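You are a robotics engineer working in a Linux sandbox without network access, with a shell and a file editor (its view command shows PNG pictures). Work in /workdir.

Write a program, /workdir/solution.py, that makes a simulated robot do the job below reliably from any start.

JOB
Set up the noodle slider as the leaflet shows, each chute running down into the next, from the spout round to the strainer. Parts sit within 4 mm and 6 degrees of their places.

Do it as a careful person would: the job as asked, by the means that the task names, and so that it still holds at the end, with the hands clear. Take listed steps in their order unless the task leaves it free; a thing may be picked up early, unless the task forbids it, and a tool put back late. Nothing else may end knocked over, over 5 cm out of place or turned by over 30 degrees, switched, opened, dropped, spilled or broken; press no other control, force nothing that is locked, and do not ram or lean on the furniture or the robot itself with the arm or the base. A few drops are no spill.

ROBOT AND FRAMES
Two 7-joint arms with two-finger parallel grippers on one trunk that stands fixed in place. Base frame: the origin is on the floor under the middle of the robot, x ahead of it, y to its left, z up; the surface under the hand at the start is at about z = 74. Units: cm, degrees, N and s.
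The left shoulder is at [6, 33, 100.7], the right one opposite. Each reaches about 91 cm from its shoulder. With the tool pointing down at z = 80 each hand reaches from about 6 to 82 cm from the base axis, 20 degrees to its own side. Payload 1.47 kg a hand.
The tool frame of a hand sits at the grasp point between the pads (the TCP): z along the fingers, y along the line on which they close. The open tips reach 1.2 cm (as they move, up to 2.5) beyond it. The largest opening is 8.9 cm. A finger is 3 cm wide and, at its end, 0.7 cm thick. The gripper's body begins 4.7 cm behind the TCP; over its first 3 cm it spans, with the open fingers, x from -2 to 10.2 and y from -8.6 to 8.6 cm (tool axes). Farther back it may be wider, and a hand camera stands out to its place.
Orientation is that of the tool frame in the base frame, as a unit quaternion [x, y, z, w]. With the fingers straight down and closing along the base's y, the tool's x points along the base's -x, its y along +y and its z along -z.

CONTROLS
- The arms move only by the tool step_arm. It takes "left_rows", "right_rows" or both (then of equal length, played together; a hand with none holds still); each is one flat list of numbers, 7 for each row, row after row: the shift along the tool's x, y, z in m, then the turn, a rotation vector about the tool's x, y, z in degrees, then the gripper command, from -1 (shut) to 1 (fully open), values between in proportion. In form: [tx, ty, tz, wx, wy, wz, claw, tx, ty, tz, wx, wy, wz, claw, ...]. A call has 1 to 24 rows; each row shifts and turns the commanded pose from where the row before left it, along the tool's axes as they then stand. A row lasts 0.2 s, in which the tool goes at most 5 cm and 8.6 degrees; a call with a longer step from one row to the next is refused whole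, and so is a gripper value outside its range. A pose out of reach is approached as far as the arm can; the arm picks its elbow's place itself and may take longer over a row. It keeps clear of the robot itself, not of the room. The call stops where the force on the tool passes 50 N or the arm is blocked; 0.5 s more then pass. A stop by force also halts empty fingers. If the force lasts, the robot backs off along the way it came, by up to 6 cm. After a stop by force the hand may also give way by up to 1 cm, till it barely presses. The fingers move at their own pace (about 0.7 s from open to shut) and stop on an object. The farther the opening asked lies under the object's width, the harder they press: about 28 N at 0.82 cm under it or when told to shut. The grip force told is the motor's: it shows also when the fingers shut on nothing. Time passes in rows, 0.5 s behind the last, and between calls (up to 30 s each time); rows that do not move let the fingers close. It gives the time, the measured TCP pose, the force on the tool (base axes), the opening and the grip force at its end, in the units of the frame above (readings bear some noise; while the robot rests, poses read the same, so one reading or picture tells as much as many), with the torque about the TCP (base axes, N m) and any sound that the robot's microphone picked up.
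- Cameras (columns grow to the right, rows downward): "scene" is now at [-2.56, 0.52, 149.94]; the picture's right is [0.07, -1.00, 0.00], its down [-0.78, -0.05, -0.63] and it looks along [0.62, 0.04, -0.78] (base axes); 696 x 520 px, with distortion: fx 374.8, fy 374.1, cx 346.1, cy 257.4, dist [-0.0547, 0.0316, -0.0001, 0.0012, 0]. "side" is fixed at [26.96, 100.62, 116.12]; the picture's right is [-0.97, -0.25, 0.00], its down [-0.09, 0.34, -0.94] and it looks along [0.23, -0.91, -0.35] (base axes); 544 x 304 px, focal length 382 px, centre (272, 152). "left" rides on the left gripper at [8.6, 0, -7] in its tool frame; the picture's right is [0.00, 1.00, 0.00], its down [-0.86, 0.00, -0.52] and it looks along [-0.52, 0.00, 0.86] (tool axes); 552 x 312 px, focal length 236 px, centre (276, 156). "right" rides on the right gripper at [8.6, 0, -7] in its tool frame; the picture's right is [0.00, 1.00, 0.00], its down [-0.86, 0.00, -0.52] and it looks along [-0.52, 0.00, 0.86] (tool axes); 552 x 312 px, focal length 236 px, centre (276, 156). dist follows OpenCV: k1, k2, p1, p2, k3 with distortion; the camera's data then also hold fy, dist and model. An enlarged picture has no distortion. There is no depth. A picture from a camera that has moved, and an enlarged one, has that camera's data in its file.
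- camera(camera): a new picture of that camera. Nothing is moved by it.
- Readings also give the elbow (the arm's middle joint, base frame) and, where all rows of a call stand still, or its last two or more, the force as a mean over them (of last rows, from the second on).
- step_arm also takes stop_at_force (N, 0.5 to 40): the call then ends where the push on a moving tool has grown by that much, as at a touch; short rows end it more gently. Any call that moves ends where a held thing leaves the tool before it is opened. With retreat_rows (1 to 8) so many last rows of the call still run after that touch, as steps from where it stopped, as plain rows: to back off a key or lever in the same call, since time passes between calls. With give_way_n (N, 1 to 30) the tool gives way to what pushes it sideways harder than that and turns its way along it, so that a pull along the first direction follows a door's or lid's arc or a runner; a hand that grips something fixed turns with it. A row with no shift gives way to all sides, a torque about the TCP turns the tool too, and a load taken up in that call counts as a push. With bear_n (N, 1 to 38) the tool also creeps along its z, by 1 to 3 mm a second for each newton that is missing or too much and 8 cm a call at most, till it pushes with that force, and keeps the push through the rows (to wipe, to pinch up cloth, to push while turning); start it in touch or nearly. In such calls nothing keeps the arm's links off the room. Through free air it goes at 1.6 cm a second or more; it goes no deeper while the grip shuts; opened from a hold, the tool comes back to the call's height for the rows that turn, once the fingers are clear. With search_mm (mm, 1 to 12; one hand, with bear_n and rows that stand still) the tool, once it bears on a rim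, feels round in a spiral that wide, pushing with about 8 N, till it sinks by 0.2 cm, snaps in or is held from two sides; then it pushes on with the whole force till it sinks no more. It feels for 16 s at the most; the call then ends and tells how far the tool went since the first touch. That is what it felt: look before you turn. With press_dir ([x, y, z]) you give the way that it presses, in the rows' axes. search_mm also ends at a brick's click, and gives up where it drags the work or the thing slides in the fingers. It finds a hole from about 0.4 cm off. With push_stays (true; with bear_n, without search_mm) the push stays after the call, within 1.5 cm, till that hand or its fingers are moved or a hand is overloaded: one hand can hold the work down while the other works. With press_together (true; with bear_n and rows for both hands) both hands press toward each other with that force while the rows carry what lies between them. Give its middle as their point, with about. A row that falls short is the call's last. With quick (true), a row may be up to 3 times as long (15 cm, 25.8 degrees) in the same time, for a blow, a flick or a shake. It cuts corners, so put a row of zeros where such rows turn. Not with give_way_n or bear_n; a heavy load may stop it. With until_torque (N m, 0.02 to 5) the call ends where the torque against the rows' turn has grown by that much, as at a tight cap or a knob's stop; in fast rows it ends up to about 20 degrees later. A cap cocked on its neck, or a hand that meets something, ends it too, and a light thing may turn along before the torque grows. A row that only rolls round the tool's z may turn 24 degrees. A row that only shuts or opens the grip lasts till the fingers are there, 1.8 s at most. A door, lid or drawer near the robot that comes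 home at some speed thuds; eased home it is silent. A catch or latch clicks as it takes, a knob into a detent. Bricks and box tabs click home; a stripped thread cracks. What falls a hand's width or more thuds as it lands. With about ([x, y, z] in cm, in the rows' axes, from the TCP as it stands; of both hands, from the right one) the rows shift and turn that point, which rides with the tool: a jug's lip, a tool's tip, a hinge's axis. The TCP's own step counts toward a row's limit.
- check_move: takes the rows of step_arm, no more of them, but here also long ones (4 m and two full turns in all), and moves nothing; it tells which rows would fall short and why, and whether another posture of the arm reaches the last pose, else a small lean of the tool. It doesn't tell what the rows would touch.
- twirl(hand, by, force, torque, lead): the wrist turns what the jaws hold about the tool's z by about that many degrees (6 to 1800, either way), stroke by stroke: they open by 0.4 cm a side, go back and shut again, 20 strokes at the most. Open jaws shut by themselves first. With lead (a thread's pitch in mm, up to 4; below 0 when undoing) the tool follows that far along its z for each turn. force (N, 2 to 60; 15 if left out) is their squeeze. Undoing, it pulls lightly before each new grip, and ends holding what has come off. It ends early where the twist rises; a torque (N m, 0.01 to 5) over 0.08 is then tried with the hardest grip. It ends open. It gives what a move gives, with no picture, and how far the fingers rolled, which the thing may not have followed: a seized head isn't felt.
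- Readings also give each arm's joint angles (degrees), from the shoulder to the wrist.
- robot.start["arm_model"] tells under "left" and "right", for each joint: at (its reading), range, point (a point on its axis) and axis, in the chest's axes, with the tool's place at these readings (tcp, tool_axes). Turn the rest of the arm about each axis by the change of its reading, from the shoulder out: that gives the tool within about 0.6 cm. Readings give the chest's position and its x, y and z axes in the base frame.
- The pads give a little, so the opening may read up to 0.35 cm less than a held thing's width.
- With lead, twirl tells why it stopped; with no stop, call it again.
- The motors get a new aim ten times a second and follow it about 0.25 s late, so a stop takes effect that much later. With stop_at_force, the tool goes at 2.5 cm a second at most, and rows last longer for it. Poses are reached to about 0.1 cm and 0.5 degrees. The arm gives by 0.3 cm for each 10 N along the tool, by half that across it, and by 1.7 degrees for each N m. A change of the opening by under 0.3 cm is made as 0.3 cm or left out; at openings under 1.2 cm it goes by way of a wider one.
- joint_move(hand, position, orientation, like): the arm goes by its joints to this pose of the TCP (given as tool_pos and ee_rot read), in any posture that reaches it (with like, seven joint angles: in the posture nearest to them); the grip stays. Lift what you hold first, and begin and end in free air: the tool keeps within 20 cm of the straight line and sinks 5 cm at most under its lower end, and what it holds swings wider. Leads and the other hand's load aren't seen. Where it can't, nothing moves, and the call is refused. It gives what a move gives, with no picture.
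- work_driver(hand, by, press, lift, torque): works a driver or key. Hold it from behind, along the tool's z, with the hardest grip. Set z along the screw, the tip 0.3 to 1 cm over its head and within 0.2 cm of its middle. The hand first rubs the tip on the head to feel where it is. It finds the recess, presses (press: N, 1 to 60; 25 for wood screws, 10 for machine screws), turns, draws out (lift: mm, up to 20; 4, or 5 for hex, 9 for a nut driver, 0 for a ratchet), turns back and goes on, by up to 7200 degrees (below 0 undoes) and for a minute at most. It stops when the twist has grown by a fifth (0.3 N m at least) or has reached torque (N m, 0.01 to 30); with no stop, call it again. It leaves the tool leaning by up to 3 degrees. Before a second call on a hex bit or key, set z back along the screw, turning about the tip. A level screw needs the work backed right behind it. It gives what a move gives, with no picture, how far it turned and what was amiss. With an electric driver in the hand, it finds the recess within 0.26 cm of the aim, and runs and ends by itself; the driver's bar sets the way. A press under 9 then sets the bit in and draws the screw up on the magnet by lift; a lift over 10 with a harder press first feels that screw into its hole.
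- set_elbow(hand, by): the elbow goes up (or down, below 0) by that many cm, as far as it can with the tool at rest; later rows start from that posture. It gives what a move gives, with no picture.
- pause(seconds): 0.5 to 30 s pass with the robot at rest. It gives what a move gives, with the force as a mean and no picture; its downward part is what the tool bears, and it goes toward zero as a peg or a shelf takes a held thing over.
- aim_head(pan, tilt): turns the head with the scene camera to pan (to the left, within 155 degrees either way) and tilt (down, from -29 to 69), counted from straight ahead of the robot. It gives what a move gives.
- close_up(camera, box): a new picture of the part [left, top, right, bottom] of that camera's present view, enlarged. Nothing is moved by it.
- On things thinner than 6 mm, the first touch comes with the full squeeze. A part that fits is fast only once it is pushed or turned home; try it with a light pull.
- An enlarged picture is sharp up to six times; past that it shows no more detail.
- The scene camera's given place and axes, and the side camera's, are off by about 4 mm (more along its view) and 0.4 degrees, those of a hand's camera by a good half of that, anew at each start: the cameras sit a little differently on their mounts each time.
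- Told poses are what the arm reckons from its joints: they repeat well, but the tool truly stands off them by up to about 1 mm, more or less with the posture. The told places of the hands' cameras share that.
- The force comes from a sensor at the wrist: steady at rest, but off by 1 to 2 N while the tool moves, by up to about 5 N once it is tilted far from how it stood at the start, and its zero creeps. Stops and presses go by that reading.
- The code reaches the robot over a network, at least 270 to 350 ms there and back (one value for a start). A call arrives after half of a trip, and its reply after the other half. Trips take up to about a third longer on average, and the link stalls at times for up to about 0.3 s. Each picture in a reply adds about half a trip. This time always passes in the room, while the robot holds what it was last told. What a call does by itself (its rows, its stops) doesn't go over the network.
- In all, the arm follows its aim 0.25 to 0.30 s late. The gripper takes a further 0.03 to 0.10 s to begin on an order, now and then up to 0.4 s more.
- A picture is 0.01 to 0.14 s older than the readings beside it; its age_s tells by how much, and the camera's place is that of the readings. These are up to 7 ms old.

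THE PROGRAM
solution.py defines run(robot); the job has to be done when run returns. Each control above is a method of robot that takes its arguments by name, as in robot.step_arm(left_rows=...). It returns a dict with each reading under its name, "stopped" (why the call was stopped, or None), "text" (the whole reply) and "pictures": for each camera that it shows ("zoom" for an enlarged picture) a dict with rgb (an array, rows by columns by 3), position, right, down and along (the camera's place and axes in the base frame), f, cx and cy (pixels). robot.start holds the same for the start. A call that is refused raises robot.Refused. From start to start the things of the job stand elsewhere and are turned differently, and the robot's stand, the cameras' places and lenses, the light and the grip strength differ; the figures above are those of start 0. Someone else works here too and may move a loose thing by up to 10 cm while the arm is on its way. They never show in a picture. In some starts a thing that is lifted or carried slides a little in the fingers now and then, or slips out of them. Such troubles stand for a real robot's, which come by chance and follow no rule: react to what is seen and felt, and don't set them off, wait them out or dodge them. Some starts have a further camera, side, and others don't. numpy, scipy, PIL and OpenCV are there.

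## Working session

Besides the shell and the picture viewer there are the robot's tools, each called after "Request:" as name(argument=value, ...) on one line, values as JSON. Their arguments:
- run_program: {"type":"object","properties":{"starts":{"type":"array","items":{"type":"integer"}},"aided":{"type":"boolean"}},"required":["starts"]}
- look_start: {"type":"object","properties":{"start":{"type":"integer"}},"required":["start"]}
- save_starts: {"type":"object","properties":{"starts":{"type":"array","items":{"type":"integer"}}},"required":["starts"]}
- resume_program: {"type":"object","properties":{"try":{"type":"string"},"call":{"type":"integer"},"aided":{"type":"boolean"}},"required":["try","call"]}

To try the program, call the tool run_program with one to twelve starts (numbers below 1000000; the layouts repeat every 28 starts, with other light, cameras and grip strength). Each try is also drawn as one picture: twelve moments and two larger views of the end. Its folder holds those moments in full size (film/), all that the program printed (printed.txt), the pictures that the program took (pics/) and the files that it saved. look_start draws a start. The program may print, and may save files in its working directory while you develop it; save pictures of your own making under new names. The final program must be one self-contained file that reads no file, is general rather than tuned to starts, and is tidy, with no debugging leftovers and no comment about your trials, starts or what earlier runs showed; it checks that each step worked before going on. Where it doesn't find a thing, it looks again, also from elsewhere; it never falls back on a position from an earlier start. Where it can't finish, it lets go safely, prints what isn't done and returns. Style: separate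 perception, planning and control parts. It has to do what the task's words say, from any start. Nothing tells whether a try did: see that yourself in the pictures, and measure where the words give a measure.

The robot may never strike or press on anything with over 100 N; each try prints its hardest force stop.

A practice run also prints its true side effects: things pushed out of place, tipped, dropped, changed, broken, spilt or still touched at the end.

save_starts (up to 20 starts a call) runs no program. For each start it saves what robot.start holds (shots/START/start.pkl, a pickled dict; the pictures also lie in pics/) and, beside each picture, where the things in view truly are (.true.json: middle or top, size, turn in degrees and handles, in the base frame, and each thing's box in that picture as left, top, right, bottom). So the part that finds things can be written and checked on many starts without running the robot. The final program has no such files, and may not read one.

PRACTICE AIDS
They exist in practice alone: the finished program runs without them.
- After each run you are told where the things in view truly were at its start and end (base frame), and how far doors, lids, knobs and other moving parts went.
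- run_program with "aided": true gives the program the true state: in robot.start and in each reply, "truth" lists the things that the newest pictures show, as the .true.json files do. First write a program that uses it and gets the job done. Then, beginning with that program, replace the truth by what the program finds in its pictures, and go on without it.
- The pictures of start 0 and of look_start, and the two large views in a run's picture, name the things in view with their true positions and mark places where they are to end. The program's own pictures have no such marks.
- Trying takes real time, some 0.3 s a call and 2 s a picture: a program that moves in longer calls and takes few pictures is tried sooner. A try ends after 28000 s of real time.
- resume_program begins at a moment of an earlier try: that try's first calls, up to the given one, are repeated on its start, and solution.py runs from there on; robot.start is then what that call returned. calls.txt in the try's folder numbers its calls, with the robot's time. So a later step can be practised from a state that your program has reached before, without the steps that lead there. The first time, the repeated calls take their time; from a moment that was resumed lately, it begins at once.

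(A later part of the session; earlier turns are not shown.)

```bash
cd /workdir && cat src/38_scene.py src/50_control.py
```

```text
TABLE = 74.0


def upright(pose):
    return make_pose(pose[:3, 3]) @ turn(Z, heading(pose[:, 0]))


class Scene:
    """What is known of the things on the table, and how views bring it up to date."""

    def __init__(self, steps):
        self.steps, self.table = steps, TABLE
        self.base, self.holder = Thing("base", BASE), Thing("pillar holder", HOLDER)
        self.fixtures = [self.base, Thing("carton", CARTON), Thing("leaflet", LEAFLET), self.holder]
        self.parts = [Thing("chute" if step.kind is CHUTE else step.name, step.kind)
                      for step in sorted(steps, key=lambda step: (step.kind is not CHUTE, -step.kind.shape.radius))]

    def placed(self, *but):
        """The things that stand somewhere; a lost one counts as being where it was last seen."""
        return [t for t in self.fixtures + self.parts if t.pose is not None and not t.held_by and t not in but]

    def bodies(self, *but):
        return [thing.body for thing in self.placed(*but) if not thing.lost]

    def loose(self, kind):
        return [part for part in self.parts if part.kind is kind and part.step is None and not part.lost]

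    def part_of(self, step):
        return next((part for part in self.parts if part.step is step and not part.lost), None)

    def undone(self):
        return [step for step in self.steps if self.part_of(step) is None]

    def carrier_of(self, step):
        return self.part_of(step.carrier) if step.carrier else self.base

    def place_of(self, step):
        """Where the part has to go: onto its carrier as that stands, turned as the leaflet shows if the play allows."""
        meant, seat = self.base.pose @ step.place, self.carrier_of(step).pose @ step.seat
        twist = wrap(heading(seat[:, 0]) - heading(meant[:, 0]))
        return shift(*seat[:3, 3]) @ turn(Z, twist - np.clip(twist, -1.5, 1.5)) @ make_pose(rotation=meant[:3, :3])

    def on_table(self, points, margin=0):
        x, y, _ = np.transpose(points)
        if self.base.pose is None:
            return (25 < x) & (x < 80) & (abs(y) < 40)
        return (abs(x - self.base.centre[0] - 10.5) < 36.5 - margin) & (abs(y - self.base.centre[1]) < 75 - margin)

    def update(self, views):
        """Checks the known things in a wide view and the closer ones after it, and searches for the lost."""
        for things in (self.fixtures, self.parts):
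            suited = {thing: views[:1] if thing.kind.shape.radius > 17 else views[1:] for thing in things}
            for thing in things:
                if not (thing.lost or thing.held_by):
                    self.review(thing, suited[thing])
            for thing in things:
                if thing.lost and not thing.astray:
                    self.find(thing, suited[thing])

    def rebase(self, pose):
        """Takes the base's pose as the hands' cameras found it; all else is to be found anew from there."""
        error, self.table = pose @ invert(self.base.pose), pose[2, 3]
        for thing in self.placed():
            thing.pose, thing.lost = error @ thing.pose, thing is not self.base

    def review(self, thing, views):
        shape, others = thing.kind.shape, self.bodies(thing)
        shown, coloured = coverage(views, shape, thing.pose, others)
        if shown < 0.4 or thing.step and coloured > 0.6:
            return
        fit = fit_pose(views, shape, thing.pose, (0.5, 0.5, 0.1, 0.1, 0.1, 2), others)
        if credit(views, shape, fit, others) < thing.kind.credible:
            thing.lost = True
        elif thing.step is None and distance_between(fit.pose, thing.pose) > 0.35:
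            self.relocate(thing, fit.pose)

    def relocate(self, thing, pose):
        if thing is self.base and thing.pose is not None:
            for part in self.parts:
                if part.step:
                    part.pose = pose @ invert(thing.pose) @ part.pose
        thing.pose, thing.step, thing.lost = upright(pose) if tilt_of(pose) < 3 else pose, None, False

    def find_seated(self, thing, views):
        """Looks for the thing in the free seats of its kind; tells whether it sits right in one."""
        shape, others = thing.kind.shape, self.bodies()
        for step in self.undone():
            if step.kind is thing.kind and self.base.pose is not None and self.carrier_of(step):
                fit = best_fit(views, shape, [self.place_of(step) @ sag for sag in step.sags], (0.3, 0.3, 0.2, 1, 1, 1), others)
                if credit(views, shape, fit, others) > 0.6 and self.sits_right(step, fit.pose):
                    thing.pose, thing.step, thing.lost, thing.astray = fit.pose, step, False, False
                    return True
        return False

    def find(self, thing, views):
        """Searches for the thing upright: in its seat, where it was, in the holder, and then all over the table."""
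        if self.find_seated(thing, views):
            return
        kind, others = thing.kind, self.bodies()
        hints = [] if thing.pose is None or thing.step else [thing.pose]
        if kind in RODS and not self.holder.lost:
            hints += [self.holder.pose @ hole @ shift(z=-PEG_LENGTH) for hole in HOLDER_HOLES]
        best, slack = (kind.credible, None), 0.5 + kind.shape.radius / 25
        for guess in itertools.chain(hints, likely_places(views, kind, self.table, self.on_table, others)):
            if not self.taken(guess):
                fit = best_fit(views, kind.shape, [guess] if kind in RODS else kind.alike(guess), (slack, slack, 0.1, 0.1, 0.1, 7), others)
                sure = credit(views, kind.shape, fit, others)
                if sure > best[0] and not self.taken(fit.pose):
                    best = sure, fit.pose
                if best[0] > 0.85:
                    break
        if best[1] is not None:
            self.relocate(thing, best[1])

    def traces_of(self, part, views):
        """Points at which single views have something like the part, the likeliest first."""
        region = partial(self.on_table, margin=5)
        matches = [match_silhouettes([view], part.kind.shape, self.bodies(), self.table, region)[0] for view in views]
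        return [apply(pose, part.kind.shape.centre) for score, pose in sorted(matches, key=lambda match: -match[0]) if score > 0.3]

    def locate(self, part, views):
        """Searches views from several sides for the part in any attitude."""
        if self.find_seated(part, views):
            return
        shape, others = part.kind.shape, self.bodies()
        fit = fit_anyhow(views, part.kind, others, self.table, self.on_table)
        if fit is None or credit(views, shape, fit, others) < 0.5 or self.taken(fit.pose):
            return
        pose = fit.pose
        if part.kind in RODS:
            # Its ends are alike: the foot is the lower one, or else the one nearer to where the foot last was.
            last = pose if part.pose is None else part.pose
            pose = min((pose, shape.turned(pose, turn(Y, 180))), key=lambda end: distance_between(end, last) - 12 * end[2, 2])
        self.relocate(part, pose)

    def taken(self, pose):
        return any(distance_between(pose, part.pose) < 1.5 for part in self.parts if not (part.lost or part.held_by))

    def sits_right(self, step, pose):
        """Whether a part in this pose is down in its seat and stands as it should."""
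        def near(place):
            offset = apply(pose, step.kind.shape.centre) - apply(place, step.kind.shape.centre)
            twist = 0 if step.kind.turns > 4 else abs(wrap(heading(pose[:, 0]) - heading(place[:, 0])))
            return offset[2] < 0.35 and np.linalg.norm(offset[:2]) < 0.55 and tilt_of(invert(place) @ pose) < 3.2 and twist < 5

        return any(near(step.kind.nearest(self.place_of(step) @ sag, pose)) for sag in step.sags)

    def measure(self, thing, views, guesses, spread):
        """Fits the thing to close views; tells whether it is about where it was thought to be."""
        others = self.bodies(thing)
        fit = best_fit(views, thing.kind.shape, guesses, spread, others)
        thing.lost = credit(views, thing.kind.shape, fit, others) < 0.28
        if not thing.lost:
            thing.pose = thing.kind.nearest(fit.pose, thing.pose)
        return not thing.lost

    def measure_seat(self, step, views, seat):
        """Fits the carrier to close views of the seat; tells whether it is about where it was."""
        carrier = self.carrier_of(step)
        spread = (0.2, 0.2, 0.15, 0.1, 0.1, 0.3 if carrier is self.base else 2)
        fit = fit_pose(views, carrier.kind.shape, carrier.pose, spread, self.bodies(carrier), axes=shift(*seat))
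        if min(fit.quality, 2 * fit.firmness) > 0.33:
            carrier.pose = fit.pose
        return carrier.pose is fit.pose

    def measure_hold(self, kind, views, tool, hold):
        """A held part's pose in the tool frame, which may have slid from the given one; None if it doesn't show."""
        others, best = self.bodies(), None
        for slack, slid in ((1, 0), (3, 0), (6, 0), (3, 0.6), (3, 1.2), (3, 1.8), (3, 2.4)):
            spread = slack * np.array([0.15, 0.08, 0.15, 1, 2, 1.5])
            fit = fit_pose(views, kind.shape, shift(z=-slid) @ tool @ hold, spread, others, axes=tool @ shift(z=1.5))
            if best is None or fit.support > 1.1 * best.support:
                best = fit
        return invert(tool) @ best.pose if credit(views, kind.shape, best, others) > 0.28 else None


# ------------------------------------------------------------------- control

FULL_OPENING = 8.88


class Trouble(Exception):
    """A step did not go as planned."""


class Link:
    """The robot's controls and its newest readings."""

    def __init__(self, robot):
        self.robot, self.readings = robot, dict(robot.start)

    def call(self, control, **arguments):
        try:
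            reply = getattr(self.robot, control)(**arguments)
        except self.robot.Refused as refusal:
            raise Trouble(f"{control} was refused: {refusal}") from refusal
        self.readings.update(reply)
        return reply

    def tool_pose(self, side):
        return make_pose(self.readings[f"{side}_tool_pos"], Rotation.from_quat(self.readings[f"{side}_ee_rot"]).as_matrix())


class Arm:
    def __init__(self, link, side):
        self.link, self.side = link, side
        self.opening = FULL_OPENING       # as last asked for
        self.thing = None                 # what it holds
        self.hold = None                  # that thing's pose in the tool frame,
        self.girth = None                 # its width between the pads,
        self.origin = None                # and where it lay, unless it came from the other hand

    @property
    def pose(self):
        return self.link.tool_pose(self.side)

    @property
    def width(self):
        return self.link.readings[f"{self.side}_grip_width"]

    @property
    def wrench(self):
        return np.array([self.link.readings[f"{self.side}_{name}"] for name in ("contact_force", "moment")])

    @property
    def upward_force(self):
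        return self.wrench[0, 2]

    @property
    def twisted(self):
        """Whether the upper arm has drifted into a roll, which in time drives the shoulder's joints to their limits."""
        return abs(self.link.readings[f"{self.side}_joint angles"][2]) > 12

    @property
    def load(self):
        return Load(self.girth, self.thing.kind.shape, self.hold) if self.thing else Load(max(self.opening, self.width))

    @property
    def bodies(self):
        """Its fingers and what they hold."""
        held = [(self.thing.kind.shape, self.pose @ self.hold)] if self.thing else []
        return [(finger_shape(round(self.width, 1)), self.pose), *held]

    def grip(self, thing, girth):
        self.set_opening(0)
        if abs(self.width - girth) > 0.5:
            raise Trouble(f"the fingers didn't shut on the {thing.name}")
        self.thing, self.hold, self.girth = thing, invert(self.pose) @ thing.pose, girth
        self.origin, thing.held_by = None if thing.held_by else thing.pose, self

    def part_with(self):
        """Notes that this hand no longer holds its thing, and gives that."""
        thing, self.thing = self.thing, None
        if thing.held_by is self:
            thing.pose, thing.held_by = self.pose @ self.hold, None
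        return thing

    def play(self, poses, **options):
        """Leads the tool through the poses, one to a row; tells why it stopped, or None."""
        claw = 2 * self.opening / FULL_OPENING - 1
        for chunk in np.array_split(np.array(poses), -(-len(poses) // 24)):
            steps = [invert(a) @ b for a, b in zip([self.pose, *chunk], chunk)]
            rows = [float(value) for step in steps for value in (*step[:3, 3] / 100, *rotation_vector(step), claw)]
            stopped = self.link.call("step_arm", **{f"{self.side}_rows": rows}, **options)["stopped"]
            if self.thing and ("left the tool" in str(stopped) or self.width < self.girth - 0.7):
                thing = self.part_with()
                thing.pose, thing.lost, thing.astray = shift(z=TABLE - thing.kind.shape.bottom(thing.pose)) @ thing.pose, True, True
                raise Trouble(f"the {thing.name} slipped out of the fingers")
            if stopped:
                return stopped
            if distance_between(self.pose, chunk[-1]) > 1.2 or angle_between(self.pose, chunk[-1]) > 3:
                return "it fell short"
        return None

    def move(self, *waypoints, pace=3.6):
        """Goes through free air, easing in and out of each waypoint; pace is the longest row."""
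        poses = []
        for start, goal in zip((self.pose, *waypoints), waypoints):
            length, angle = sweep_between(self.side, start, goal)
            count = int(np.pi / 2 * max(length / pace, angle / 6.0)) + 1
            poses += list(poses_between(self.side, start, goal, (1 - np.cos(np.linspace(0, np.pi, count + 1)[1:])) / 2))
        stopped = self.play(poses)
        if stopped:
            raise Trouble(f"the {self.side} arm stopped: {stopped}")

    def slide(self, offset, pace, **options):
        """Shifts the tool without turning it, then rests so that the force reads true."""
        count = int(np.linalg.norm(offset) / pace) + 1
        shares = [*np.linspace(0, 1, count + 1)[1:], 1, 1]
        return self.play([shift(*share * np.asarray(offset)) @ self.pose for share in shares], **options)

    def lower_into(self, tool):
        """Lowers the tool into this pose, exactly as far as the held part's foot goes. The arm rounds steps under a
        millimetre or half a degree, so each shift goes together with a step up or down, and the least turns are left out."""
        foot = self.hold[:3, 3]
        for rise in (0.3, 0) * 3:
            turned = tool if angle_between(self.pose, tool) > 0.3 else self.pose
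            goal = shift(*apply(tool, foot) + rise * Z - apply(turned, foot)) @ turned
            self.play([*poses_between(self.side, self.pose, goal, [0.5]), goal, goal, goal])
            miss = apply(tool, foot) - apply(self.pose, foot)
            if rise == 0 and np.linalg.norm(miss[:2]) < 0.5 * self.thing.kind.play and angle_between(self.pose, tool) < 0.3:
                return

    def poke(self, tool, most_unloaded):
        """Lowers the tool towards this pose in short steps, minding the force. It pushes the held part home if that goes
        in, and else comes back up. Gives the height at which it was borne, 0 for home, and how far off its axis."""
        entry, foot = self.thing.kind.entry, self.hold[:3, 3]
        self.lower_into(shift(z=entry + 0.45) @ tool)
        idle, unloaded, sunk = self.wrench, min(self.upward_force, most_unloaded), 0
        while sunk < entry + 1.4:
            step = 0.25 if sunk else 0.45
            self.slide(-step * Z, pace=0.15)
            sunk += step
            height, push = apply(self.pose, foot)[2] - apply(tool, foot)[2], self.upward_force - unloaded
            if push > (3 if height > 0.62 * entry else 10):
                break
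        (force, moment), lever = self.wrench - idle, self.pose[:3, :3] @ foot
        touch = (lever[2] * force + np.cross(Z, 100 * moment)) / max(force[2], 2) - lever
        home = push > 3 and height < min(0.35, 0.7 * entry)
        self.slide((max(0.04 * push, 0.12) if home else sunk + 0.3) * Z, pace=0.4)
        return 0 if home else height + 0.02 * push, touch[:2]

    def insert(self, tool, search, tries):
        """Tries the held part round where this tool pose puts it, as long as it comes down on the seat's rim;
        tells whether it went home."""
        entry = self.thing.kind.entry
        if self.feel(shift(z=entry + 0.9) @ tool, force=5, pace=0.5):
            self.slide(1.0 * Z, pace=0.5)
            return False
        self.slide(0 * Z, pace=1)
        most_unloaded = self.upward_force + 1.5
        for _ in range(tries):
            aim = search.aim()
            height, touch = self.poke(shift(*aim) @ tool, most_unloaded)
            if height == 0 or abs(height - entry) > 0.5:
                break
            search.note_miss(aim, touch)
        return height == 0

    def feel(self, goal, force, pace):
        """Goes straight towards the goal; tells whether a touch ended the move."""
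        count = int(max(distance_between(self.pose, goal) / pace, angle_between(self.pose, goal) / 2)) + 1
        poses = poses_between(self.side, self.pose, goal, np.linspace(0, 1, count + 1)[1:])
        return self.play(poses, stop_at_force=force) is not None

    def set_opening(self, opening):
        self.opening = min(opening, FULL_OPENING)
        self.play([self.pose] * 2)

    def raise_elbow(self):
        """Brings the elbow back up to where the planner counts on it, if it has drifted off."""
        elbow = self.link.readings[f"{self.side}_elbow"]
        highest = postures(self.side, self.pose).links[0, 0]
        if np.linalg.norm(highest - elbow) > 10:
            self.link.call("set_elbow", hand=self.side, by=float(max(highest[2] - elbow[2], 0) + 1))

    def jump(self, goal):
        """Goes by the joints, into the posture that the planner counts on."""
        self.link.call("joint_move", hand=self.side, position=goal[:3, 3].tolist(),
                       orientation=Rotation.from_matrix(goal[:3, :3]).as_quat().tolist(),
                       like=postures(self.side, goal).joints[0].tolist())
```

View /workdir/runs/036_start34/film.png

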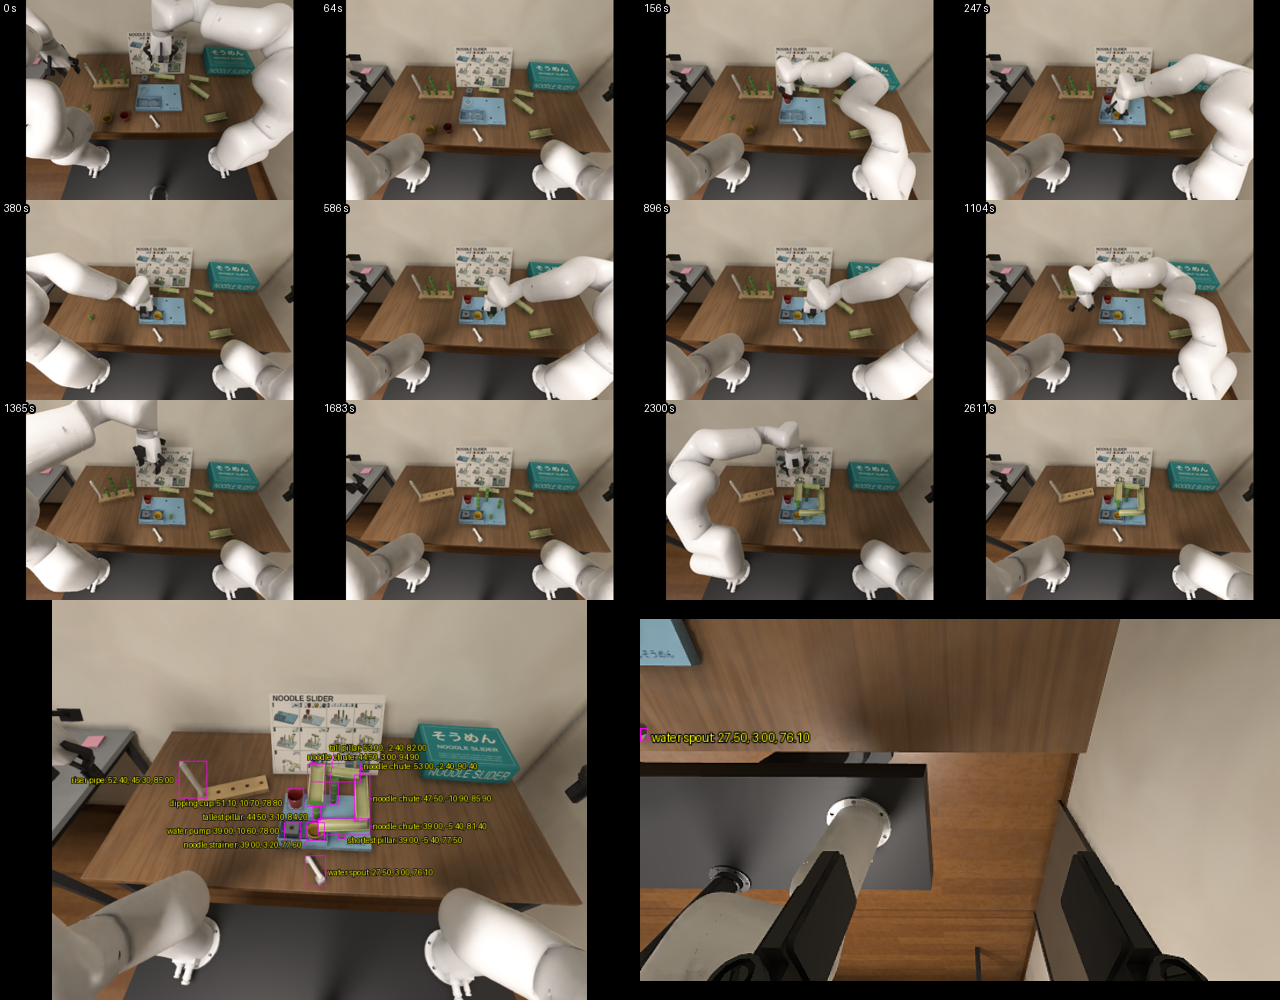

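```bash
cd /workdir && sed -n 55,215p runs/036_start34/detail.txt | cut -c1-220
```

```text
   poke False 0.90 aim [ 0.02 -0.04] touch [-1.82 -1.58] <0.5 [-0.07  0.07 -0.  ] a0.3 -1.1 0.6 4.2 -1.0
   poke False 0.88 aim [-0.04  0.04] touch [2.32 1.6 ] <0.5 [-0.02 -0.03  0.06] a0.3 -0.8 0.0 3.6 -1.1
   poke True 0.00 aim [ 0.06 -0.04] touch [-0.63 -2.52] <0.5 [-0.02 -0.02  0.03] a0.2 -0.9 -0.9 -0.9 -0.8 -1.1 3.5 8.9 13.3 2.6
   hold v [52] q 0.88 f 0.78 s 0.43 c 0.88 d[-0.    0.01  0.02] r[ 0.1  0.2 -0. ]
   opening 6.02 -> 6.08 F [-0.2, 0.4, 0.1] call 231
   left at J [ 24  -6  10 140   2  46  33] model J7 34 elbow off 0
   measure v [53] q 0.95 f 0.89 s 0.36 c 0.95 d[-0.05 -0.01 -0.08] r[-0.4 -0.2  0.1]
   SITS True [-0.06  0.01 -0.08] [-0.4 -0.2  0.1]
   survey v 54 lost [] changed []
== shortest pillar call 240 t 463.9
   jump call 241 J [36  4 12 86 -1 90  1] model J7 0 elbow off 0
   seat v [58, 59] q 0.65 f 0.38 s 0.35 c -1.00 d[-0.06  0.05 -0.02] r[-0.  -0.  -0.2]
   measure v [60] q 0.82 f 0.73 s 0.35 c 0.82 d[ 0.    0.03 -0.14] r[ 0.1 -0.  24.3]
   plan left cost 0.3 gap 1.80 w 2.20 slant 0 set by left J [  7 -20 -33 154 -16  44 -43] model J7 -55 elbow off 6
   measure v [61] q 0.78 f 0.67 s 0.30 c 0.78 d[ 0.03  0.02 -0.01] r[-0.1 -0.1  0.2]
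   opening 0.00 -> 2.21 F [-0.3, 0.4, 0.2] call 252
   set in at [38.9  -5.4  74.57] call 253
   hold v [62] q 0.55 f 0.48 s 0.21 c 0.55 d[ 0.02 -0.05  0.04] r[-0.   0.2 -0.3]
   stop at call 255 stopped in row 14 (left hand): the held thing left the tool; the commanded pose is now the measured one
   !! call 255 the shortest pillar slipped out of the fingers
   opening 1.00 -> 0.99 F [-0.3, 0.3, -0.1] call 256
   survey v 63 lost ['shortest pillar'] changed []
   traces of shortest pillar [[37.6, 24.8, 75.8], [37.5, 24.8, 75.7], [70.8, -11.5, 80.8]]
   locate v [71, 72, 73] ('shortest ', 36.9, 24.3, 76.7, 167, 0)
     last fit v [71, 72, 73] q 0.96 f 0.93 s 0.49 c 0.96 d[ 0.03  0.   -0.01] r[-0.4  0.4  6.3]
== shortest pillar call 279 t 551.5
   seat v [74, 75] q 0.64 f 0.40 s 0.31 c -1.00 d[0.15 0.09 0.24] r[ 0.1 -0.   0. ]
   measure v [76] q 0.88 f 0.78 s 0.32 c 0.88 d[0.17 0.09 0.29] r[0.1 0.5 2.7]
   plan right cost 0.1 gap 1.80 w 2.20 slant 0 set by right J [54 42 11 75 -8 64 76] model J7 72 elbow off 2
   measure v [77] q 0.86 f 0.82 s 0.29 c 0.86 d[-0.04  0.03 -0.09] r[-0.2 -0.6  0.2]
   opening 0.00 -> 2.21 F [-0.4, -0.5, 0.7] call 291
   set in at [39.05 -5.31 74.8 ] call 292
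   hold v [78] q 0.73 f 0.67 s 0.26 c 0.73 d[-0.06 -0.03 -0.09] r[-1.   0.4 -0.2]
   hold v [79] q 0.57 f 0.55 s 0.18 c 0.57 d[ 0.01  0.01 -0.  ] r[ 0.2 -0.1 -0.2]
   poke False 1.18 aim [0. 0.] touch [-0.01 -0.55] <2.0 [ 0.    0.03 -0.05] a0.1 0.5 0.5 1.9 7.1 0.0
   hold v [80] q 0.48 f 0.45 s 0.16 c 0.48 d[-0.    0.01  0.  ] r[ 0.2  0.  -0.1]
   poke False 1.26 aim [0.04 0.  ] touch [0.44 0.04] <1.5 [ 0.04 -0.03  0.  ] a0.2 0.3 0.3 1.1 6.8 0.1
   poke False 1.10 aim [-0.09  0.  ] touch [-0.06 -1.01] <1.5 [-0.03 -0.04 -0.05] a0.3 0.0 0.1 2.6 5.6 -0.1
   poke False 1.14 aim [ 0.04 -0.09] touch [0.55 0.93] <1.5 [-0.06  0.    0.03] a0.2 0.1 0.2 0.2 4.5 0.0
   poke False 1.31 aim [0.   0.13] touch [-0.91  1.14] <1.5 [-0.01  0.08  0.03] a0.3 0.4 0.4 2.8 6.5 0.0
   poke False 1.15 aim [-0.09 -0.09] touch [-0.73 -1.13] <1.5 [ 0.07 -0.02 -0.06] a0.3 0.4 0.1 1.4 5.9 0.0
   poke False 1.36 aim [0.13 0.04] touch [0.44 0.21] <1.5 [-0.03  0.01  0.  ] a0.6 0.2 0.4 2.8 7.6 0.2
   hold v [81] q 0.48 f 0.43 s 0.16 c 0.47 d[-0.02  0.03  0.  ] r[ 0.7  0.3 -0. ]
   poke False 1.33 aim [0. 0.] touch [-1.16 -0.37] <1.6 [-0.   -0.03 -0.02] a0.3 0.2 -0.1 2.8 6.6 0.4
   poke False 1.25 aim [0.04 0.  ] touch [-0.   -0.06] <1.6 [ 0.03 -0.05 -0.04] a0.2 0.3 0.4 2.9 7.1 0.1
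   poke False 1.23 aim [-0.09  0.  ] touch [ 0.64 -0.23] <1.6 [ 0.01 -0.05  0.05] a0.3 0.1 0.4 0.9 3.1 10.3 0.0
   poke False 1.37 aim [ 0.04 -0.09] touch [-0.18 -1.09] <1.6 [ 0.06 -0.02 -0.04] a0.2 0.0 0.0 2.6 8.4 -0.1
   poke False 1.31 aim [0.   0.13] touch [ 0.31 -0.3 ] <1.6 [ 0.02 -0.02  0.04] a0.2 0.2 0.1 3.2 6.9 0.0
   poke False 1.07 aim [-0.09 -0.09] touch [-1.6   1.21] <1.6 [-0.04 -0.05 -0.05] a0.2 0.2 0.3 0.5 3.6 0.1
   hold v [82] q 0.52 f 0.46 s 0.17 c 0.52 d[-0.01  0.02 -0.  ] r[0.2 0.  0. ]
   poke False 1.29 aim [0. 0.] touch [-0.2  -0.48] <1.4 [ 0.03  0.03 -0.05] a0.2 0.3 0.2 3.1 7.5 0.3
   poke False 1.27 aim [0.04 0.  ] touch [-1.05  0.61] <1.4 [-0.03  0.01  0.04] a0.1 0.3 0.0 0.6 6.9 -0.2
   poke False 1.09 aim [-0.09  0.  ] touch [0.86 2.4 ] <1.4 [ 0.03 -0.03 -0.04] a0.1 -0.2 -0.1 0.8 5.6 -0.1
   poke False 1.17 aim [ 0.04 -0.09] touch [0.49 1.75] <1.4 [ 0.    0.05 -0.02] a0.2 0.2 0.4 2.9 7.3 -0.1
   poke False 1.32 aim [0.   0.13] touch [-0.66  0.23] <1.4 [ 0.01 -0.01  0.05] a0.2 -0.1 0.1 0.9 6.7 0.2
   poke False 1.29 aim [-0.09 -0.09] touch [0.96 0.62] <1.4 [0.03 0.07 0.02] a0.2 0.1 -0.1 3.0 7.3 -0.1
   hold v [83] q 0.46 f 0.41 s 0.16 c 0.42 d[-0.02 -0.    0.03] r[ 0.1  0.7 -0.1]
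   poke False 1.37 aim [-0.13  0.09] touch [0.04 1.91] <1.5 [-0.04 -0.06  0.05] a0.1 0.2 0.2 2.8 8.5 0.0
   poke False 1.08 aim [ 0.04 -0.17] touch [ 2.04 -0.95] <1.5 [0.02 0.01 0.01] a0.1 -0.1 -0.1 0.3 3.2 0.1
   poke False 1.33 aim [0.09 0.17] touch [-0.75  0.52] <1.5 [ 0.02 -0.02  0.06] a0.1 0.1 0.1 3.0 7.0 0.1
   poke False 1.27 aim [ 0.17 -0.09] touch [ 1.1  -0.34] <1.5 [-0.03 -0.01 -0.09] a0.1 0.2 -0.2 3.7 -0.3
   poke False 1.06 aim [-0.17 -0.09] touch [-0.26  0.84] <1.5 [ 0.02 -0.    0.03] a0.1 0.1 0.1 0.9 3.4 0.1
   poke False 1.35 aim [-0.09  0.17] touch [-0.17 -0.13] <1.5 [ 0.06 -0.02  0.06] a0.1 0.1 0.2 1.0 7.0 0.0
   hold v [84] q 0.49 f 0.46 s 0.16 c 0.49 d[-0.01  0.01 -0.01] r[ 0.1  0.  -0.1]
   poke False 1.38 aim [0.13 0.04] touch [-0.3   0.55] <1.7 [0.03 0.02 0.05] a0.1 0.2 0.1 2.6 9.4 -0.2
   poke False 1.35 aim [-0.13  0.09] touch [-1.04  0.65] <1.7 [-0.05 -0.03 -0.01] a0.1 0.5 0.1 3.0 8.2 0.1
   poke False 1.33 aim [ 0.04 -0.17] touch [1.46 0.25] <1.7 [0.05 0.03 0.04] a0.1 -0.1 0.1 2.6 6.6 0.2
   poke False 1.34 aim [0.09 0.17] touch [0.04 0.54] <1.7 [-0.07 -0.   -0.03] a0.1 0.2 0.0 2.6 7.8 -0.1
   poke False 1.35 aim [ 0.17 -0.09] touch [-0.47 -1.79] <1.7 [-0.   -0.07  0.01] a0.1 0.3 0.1 2.8 8.0 -0.1
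   poke False 1.08 aim [-0.17 -0.09] touch [1.42 0.76] <1.7 [-0.01  0.02 -0.05] a0.1 0.1 0.1 1.3 3.7 0.2
   hold v [85] q 0.52 f 0.47 s 0.18 c 0.52 d[0.01 0.01 0.01] r[ 0.1 -0.2  0.1]
   poke False 1.32 aim [0.13 0.04] touch [0.46 1.49] <1.7 [-0.03  0.05  0.05] a0.4 0.0 0.3 2.9 7.0 0.6
   poke False 1.33 aim [-0.13  0.09] touch [ 0.33 -0.03] <1.7 [-0.03 -0.08 -0.01] a0.4 -0.1 0.1 2.7 7.2 -0.2
   poke False 1.05 aim [ 0.04 -0.17] touch [ 0.26 -0.21] <1.7 [-0.09 -0.04 -0.02] a0.5 -0.1 0.4 0.3 3.4 0.1
   poke False 1.38 aim [0.09 0.17] touch [ 0.42 -0.6 ] <1.7 [ 0.    0.04 -0.02] a0.4 0.1 0.2 2.6 9.6 0.1
   poke False 1.34 aim [ 0.17 -0.09] touch [1.01 0.98] <1.7 [-0.03 -0.09  0.05] a0.3 -0.1 -0.1 2.7 6.7 0.2
   poke False 1.16 aim [-0.17 -0.09] touch [0.11 0.66] <1.7 [-0.04 -0.06  0.01] a0.3 0.0 0.1 2.9 2.7 9.2 0.1
   !! call 578 the shortest pillar doesn't go in
   PUT DOWN call 578
   hold v [86] q 0.54 f 0.50 s 0.17 c 0.52 d[ 0.   -0.01  0.03] r[-0.   0.2 -0.1]
   set in at [40. 28. 74.] call 580
   hold v [87] q 0.54 f 0.50 s 0.17 c 0.52 d[0.01 0.01 0.01] r[ 0.1  0.  -0. ]
   hold v [88] q 0.71 f 0.59 s 0.29 c 0.71 d[0.01 0.05 0.01] r[ 0.4 -0.3 -5. ]
   HOLD MOVED d[-0.01  0.05 -0.01] r[-0.5 -0.4  5. ]
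   poke True 0.00 aim [0. 0.] touch [0.52 0.42] <1.9 [-0.07  0.04  0.02] a0.4 0.4 0.1 0.1 0.5 0.7 0.2 0.0 2.4 5.0 8.7 11.4 6.1
   hold v [89] q 0.74 f 0.61 s 0.30 c 0.74 d[-0.01 -0.02  0.01] r[-0.1  0.1 -1.8]
   opening 3.78 -> 3.78 F [-0.1, -0.3, 0.4] call 606
   left at J [  48   62   31   45  -26   79 -117] model J7 -126 elbow off 3
   opening 4.78 -> 4.77 F [-0.2, -0.5, 0.6] call 608
   survey v 90 lost [] changed []
== shortest pillar call 616 t 1163.8
   seat v [94, 95] q 0.76 f 0.57 s 0.40 c -1.00 d[-0.04 -0.11 -0.11] r[ 0.1 -0.1 -0.2]
   measure v [96] q 0.95 f 0.91 s 0.47 c 0.95 d[-0.08  0.08 -0.08] r[ 0.1 -0.2 -0.1]
   plan left cost 0.2 gap 1.80 w 2.20 slant 0 set by left J [  27  -15  -19  152   -8   43 -100] model J7 -106 elbow off 3
   measure v [97] q 0.84 f 0.81 s 0.32 c 0.84 d[ 0.04  0.05 -0.07] r[-0.3  0.2  0.2]
   opening 0.00 -> 2.21 F [-0.2, 0.3, -0.6] call 628
   set in at [38.99 -5.4  74.67] call 629
   hold v [98] q 0.67 f 0.55 s 0.24 c 0.67 d[-0.01 -0.02  0.1 ] r[-0.3  0.  -0.2]
   stop at call 631 stopped in row 21 (left hand): the held thing left the tool; the commanded pose is now the measured one
   !! call 631 the shortest pillar slipped out of the fingers
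   opening 1.00 -> 0.99 F [-0.2, 0.5, -0.7] call 632
   survey v 99 lost ['shortest pillar'] changed []
   traces of shortest pillar [[39.7, -5.4, 76.8], [38.8, -5.4, 78.2]]
   SITS True [0.09 0.09 0.09] [-0.5 -0.  -0. ]
   locate v [107, 108, 109] ('shortest ', 39.1, -5.3, 77.6, -90, 0)
     last fit v [107, 108, 109] q 0.86 f 0.83 s 0.30 c 0.86 d[0.09 0.06 0.09] r[-0.5 -0.  -0. ]
== tallest pillar call 657 t 1256.8
   seat v [110, 111] q 0.32 f 0.21 s 0.36 c -1.00 d[-0.08 -0.06  0.27] r[-0.   0.1  0.1]
   !! call 662 the seat for the tallest pillar isn't where it should be
   opening 2.47 -> 2.5 F [-0.1, 0.3, -0.7] call 663
   survey v 112 lost [] changed []
== tallest pillar call 671 t 1279.0
   seat v [116, 117] q 0.56 f 0.44 s 0.35 c -1.00 d[-0.1   0.03 -0.21] r[-0.2  0.1  0. ]
   measure v [118, 119] q 0.70 f 0.59 s 0.28 c 0.70 d[-0.11 -0.09  0.04] r[ 0.1  0.  -3. ]
   plan left cost 0.1 gap 1.80 w 2.20 slant 0 set by left J [ 11   8 -14 103   2  69 -69] model J7 -68 elbow off 1
   measure v [120, 121] q 0.62 f 0.55 s 0.17 c 0.62 d[0.01 0.01 0.  ] r[-0.   0.  -0.1]
   opening 0.00 -> 2.21 F [-0.3, 0.4, -0.8] call 684
   !! call 685 the tallest pillar slipped out of the fingers
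   opening 2.22 -> 2.21 F [0.0, 0.4, 2.3] call 686
   review lost pillar holder v [123, 124, 125] q 0.40 f 0.35 s 0.16 c 0.25 d[0.16 0.05 0.  ] r[0.  0.  1.9]
   review lost riser pipe v [123, 124, 125] q 0.20 f 0.16 s 0.04 c 0.01 d[-0.59  0.43  0.  ] r[-0.  0. -0.]
   survey v 122 lost ['tallest pillar'] changed [('pillar ho', 57.2, 35.4, 75.0, 109, 0), ('riser pip', 52.0, 45.4, 84.3, 4, 0), ('tall pill', 58.1, 24.1, 81.9, 91, 0), ('short pil', 57.0, 41.6, 79.7, 90, 0)]
   traces of tallest pillar [[64.3, 39.4, 77.4], [64.3, 39.4, 78.1]]
   locate v [130, 131, 132] ('tallest p', 57.1, 35.3, 84.2, -70, 0)
     last fit v [130, 131, 132] q 0.92 f 0.88 s 0.41 c 0.92 d[-0.   -0.    0.01] r[0.  0.1 6.4]
== tallest pillar call 711 t 1362.2
   seat v [133, 134] q 0.50 f 0.38 s 0.36 c -1.00 d[ 0.04 -0.04  0.18] r[-0.1  0.   0.1]
   measure v [135, 136] q 0.73 f 0.57 s 0.30 c 0.73 d[ 0.02 -0.01  0.07] r[0.1 0.1 1.3]
   plan left cost 0.0 gap 1.80 w 2.20 slant 0 set by left J [ 10   7 -13 104   2  69 -28] model J7 -27 elbow off 1
   measure v [137, 138] q 0.62 f 0.48 s 0.18 c 0.62 d[-0.04 -0.01 -0.07] r[-0.1 -0.1  0.5]
   opening 0.00 -> 2.18 F [-0.3, 0.4, -0.8] call 725
   set in at [44.46  3.07 74.67] call 726
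   hold v [139, 140] q 0.57 f 0.53 s 0.16 c 0.57 d[ 0.04 -0.04  0.06] r[-0.2  0.2  0.1]
   hold v [141, 142] q 0.44 f 0.37 s 0.13 c 0.44 d[ 0.03 -0.03  0.02] r[-0.  -0.1 -0. ]
   poke True 0.00 aim [0. 0.] touch [ 1.69 -1.37] <0.2 [ 0.    0.03 -0.02] a0.2 -1.3 -1.1 -1.2 -1.4 -1.0 -1.4 -1.3 1.8 6.1 10.2 2.4
   hold v [143, 144] q 0.44 f 0.39 s 0.13 c 0.44 d[-0.1   0.08  0.  ] r[0.3 0.4 0.2]
   opening 3.78 -> 3.78 F [-0.3, 0.3, -0.8] call 748
   left at J [ 32   2   6 110   0  67  -7] model J7 -8 elbow off 0
   measure v [145, 146] q 0.47 f 0.38 s 0.18 c 0.46 d[ 0.02 -0.01  0.23] r[0.3 0.3 0.2]
   SITS True [ 0.07 -0.05  0.23] [0.3 0.3 0.2]
   survey v 147 lost [] changed [('tall pill', 58.9, 24.4, 81.9, 90, 0)]
== tall pillar call 758 t 1437.0
   seat v [151, 152] q 0.55 f 0.34 s 0.34 c -1.00 d[ 0.01  0.02 -0.03] r[0. 0. 0.]
   measure v [153, 154] q 0.09 f 0.06 s 0.02 c 0.02 d[ 0.03 -0.   -0.03] r[0.  0.  2.4]
   !! call 766 the tall pillar isn't where it should be
   opening 5.54 -> 5.57 F [-0.4, 0.1, -0.9] call 767
   survey v 155 lost [] changed [('tall pill', 60.8, 25.2, 81.9, 99, 0)]
== tall pillar call 774 t 1465.1
   seat v [159, 160] q 0.77 f 0.51 s 0.35 c -1.00 d[ 0.01 -0.02  0.01] r[ 0.  0. -0.]
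   measure v [161, 162] q 0.81 f 0.76 s 0.34 c 0.81 d[-0.11 -0.09  0.01] r[ 0.   0.1 10.8]
   plan left cost 0.2 gap 1.80 w 2.20 slant 0 set by left J [ 12  17  -5  98   2  65 -64] model J7 -63 elbow off 1
   measure v [163, 164] q 0.65 f 0.35 s 0.19 c 0.65 d[0.01 0.02 0.02] r[ 0.1 -0.   0.3]
   opening 0.00 -> 2.21 F [-0.1, 0.3, -1.0] call 788
   set in at [52.97 -2.44 74.66] call 789
   hold v [165, 166] q 0.62 f 0.38 s 0.19 c 0.62 d[ 0.04 -0.05  0.02] r[-0.   0.1 -0.5]
   hold v [167, 168] q 0.52 f 0.45 s 0.17 c 0.52 d[0.03 0.01 0.01] r[ 0.1 -0.1 -0.1]
   poke True 0.00 aim [0. 0.] touch [0.06 0.26] <0.4 [-0.01 -0.1   0.  ] a0.3 -1.2 -1.1 -1.0 -1.4 -1.1 -0.8 -0.7 2.1 6.3 8.9 3.0
   hold v [169, 170] q 0.41 f 0.35 s 0.14 c 0.41 d[-0.04  0.08  0.01] r[0.4 0.2 0.2]
   opening 3.81 -> 3.78 F [-0.1, 0.3, -0.9] call 815
   left at J [ 32  24   7  88  -3  68 -51] model J7 -53 elbow off 1
   measure v [171, 172] q 0.60 f 0.45 s 0.24 c 0.60 d[-0.03  0.04  0.05] r[ 0.2  0.1 -0.2]
```

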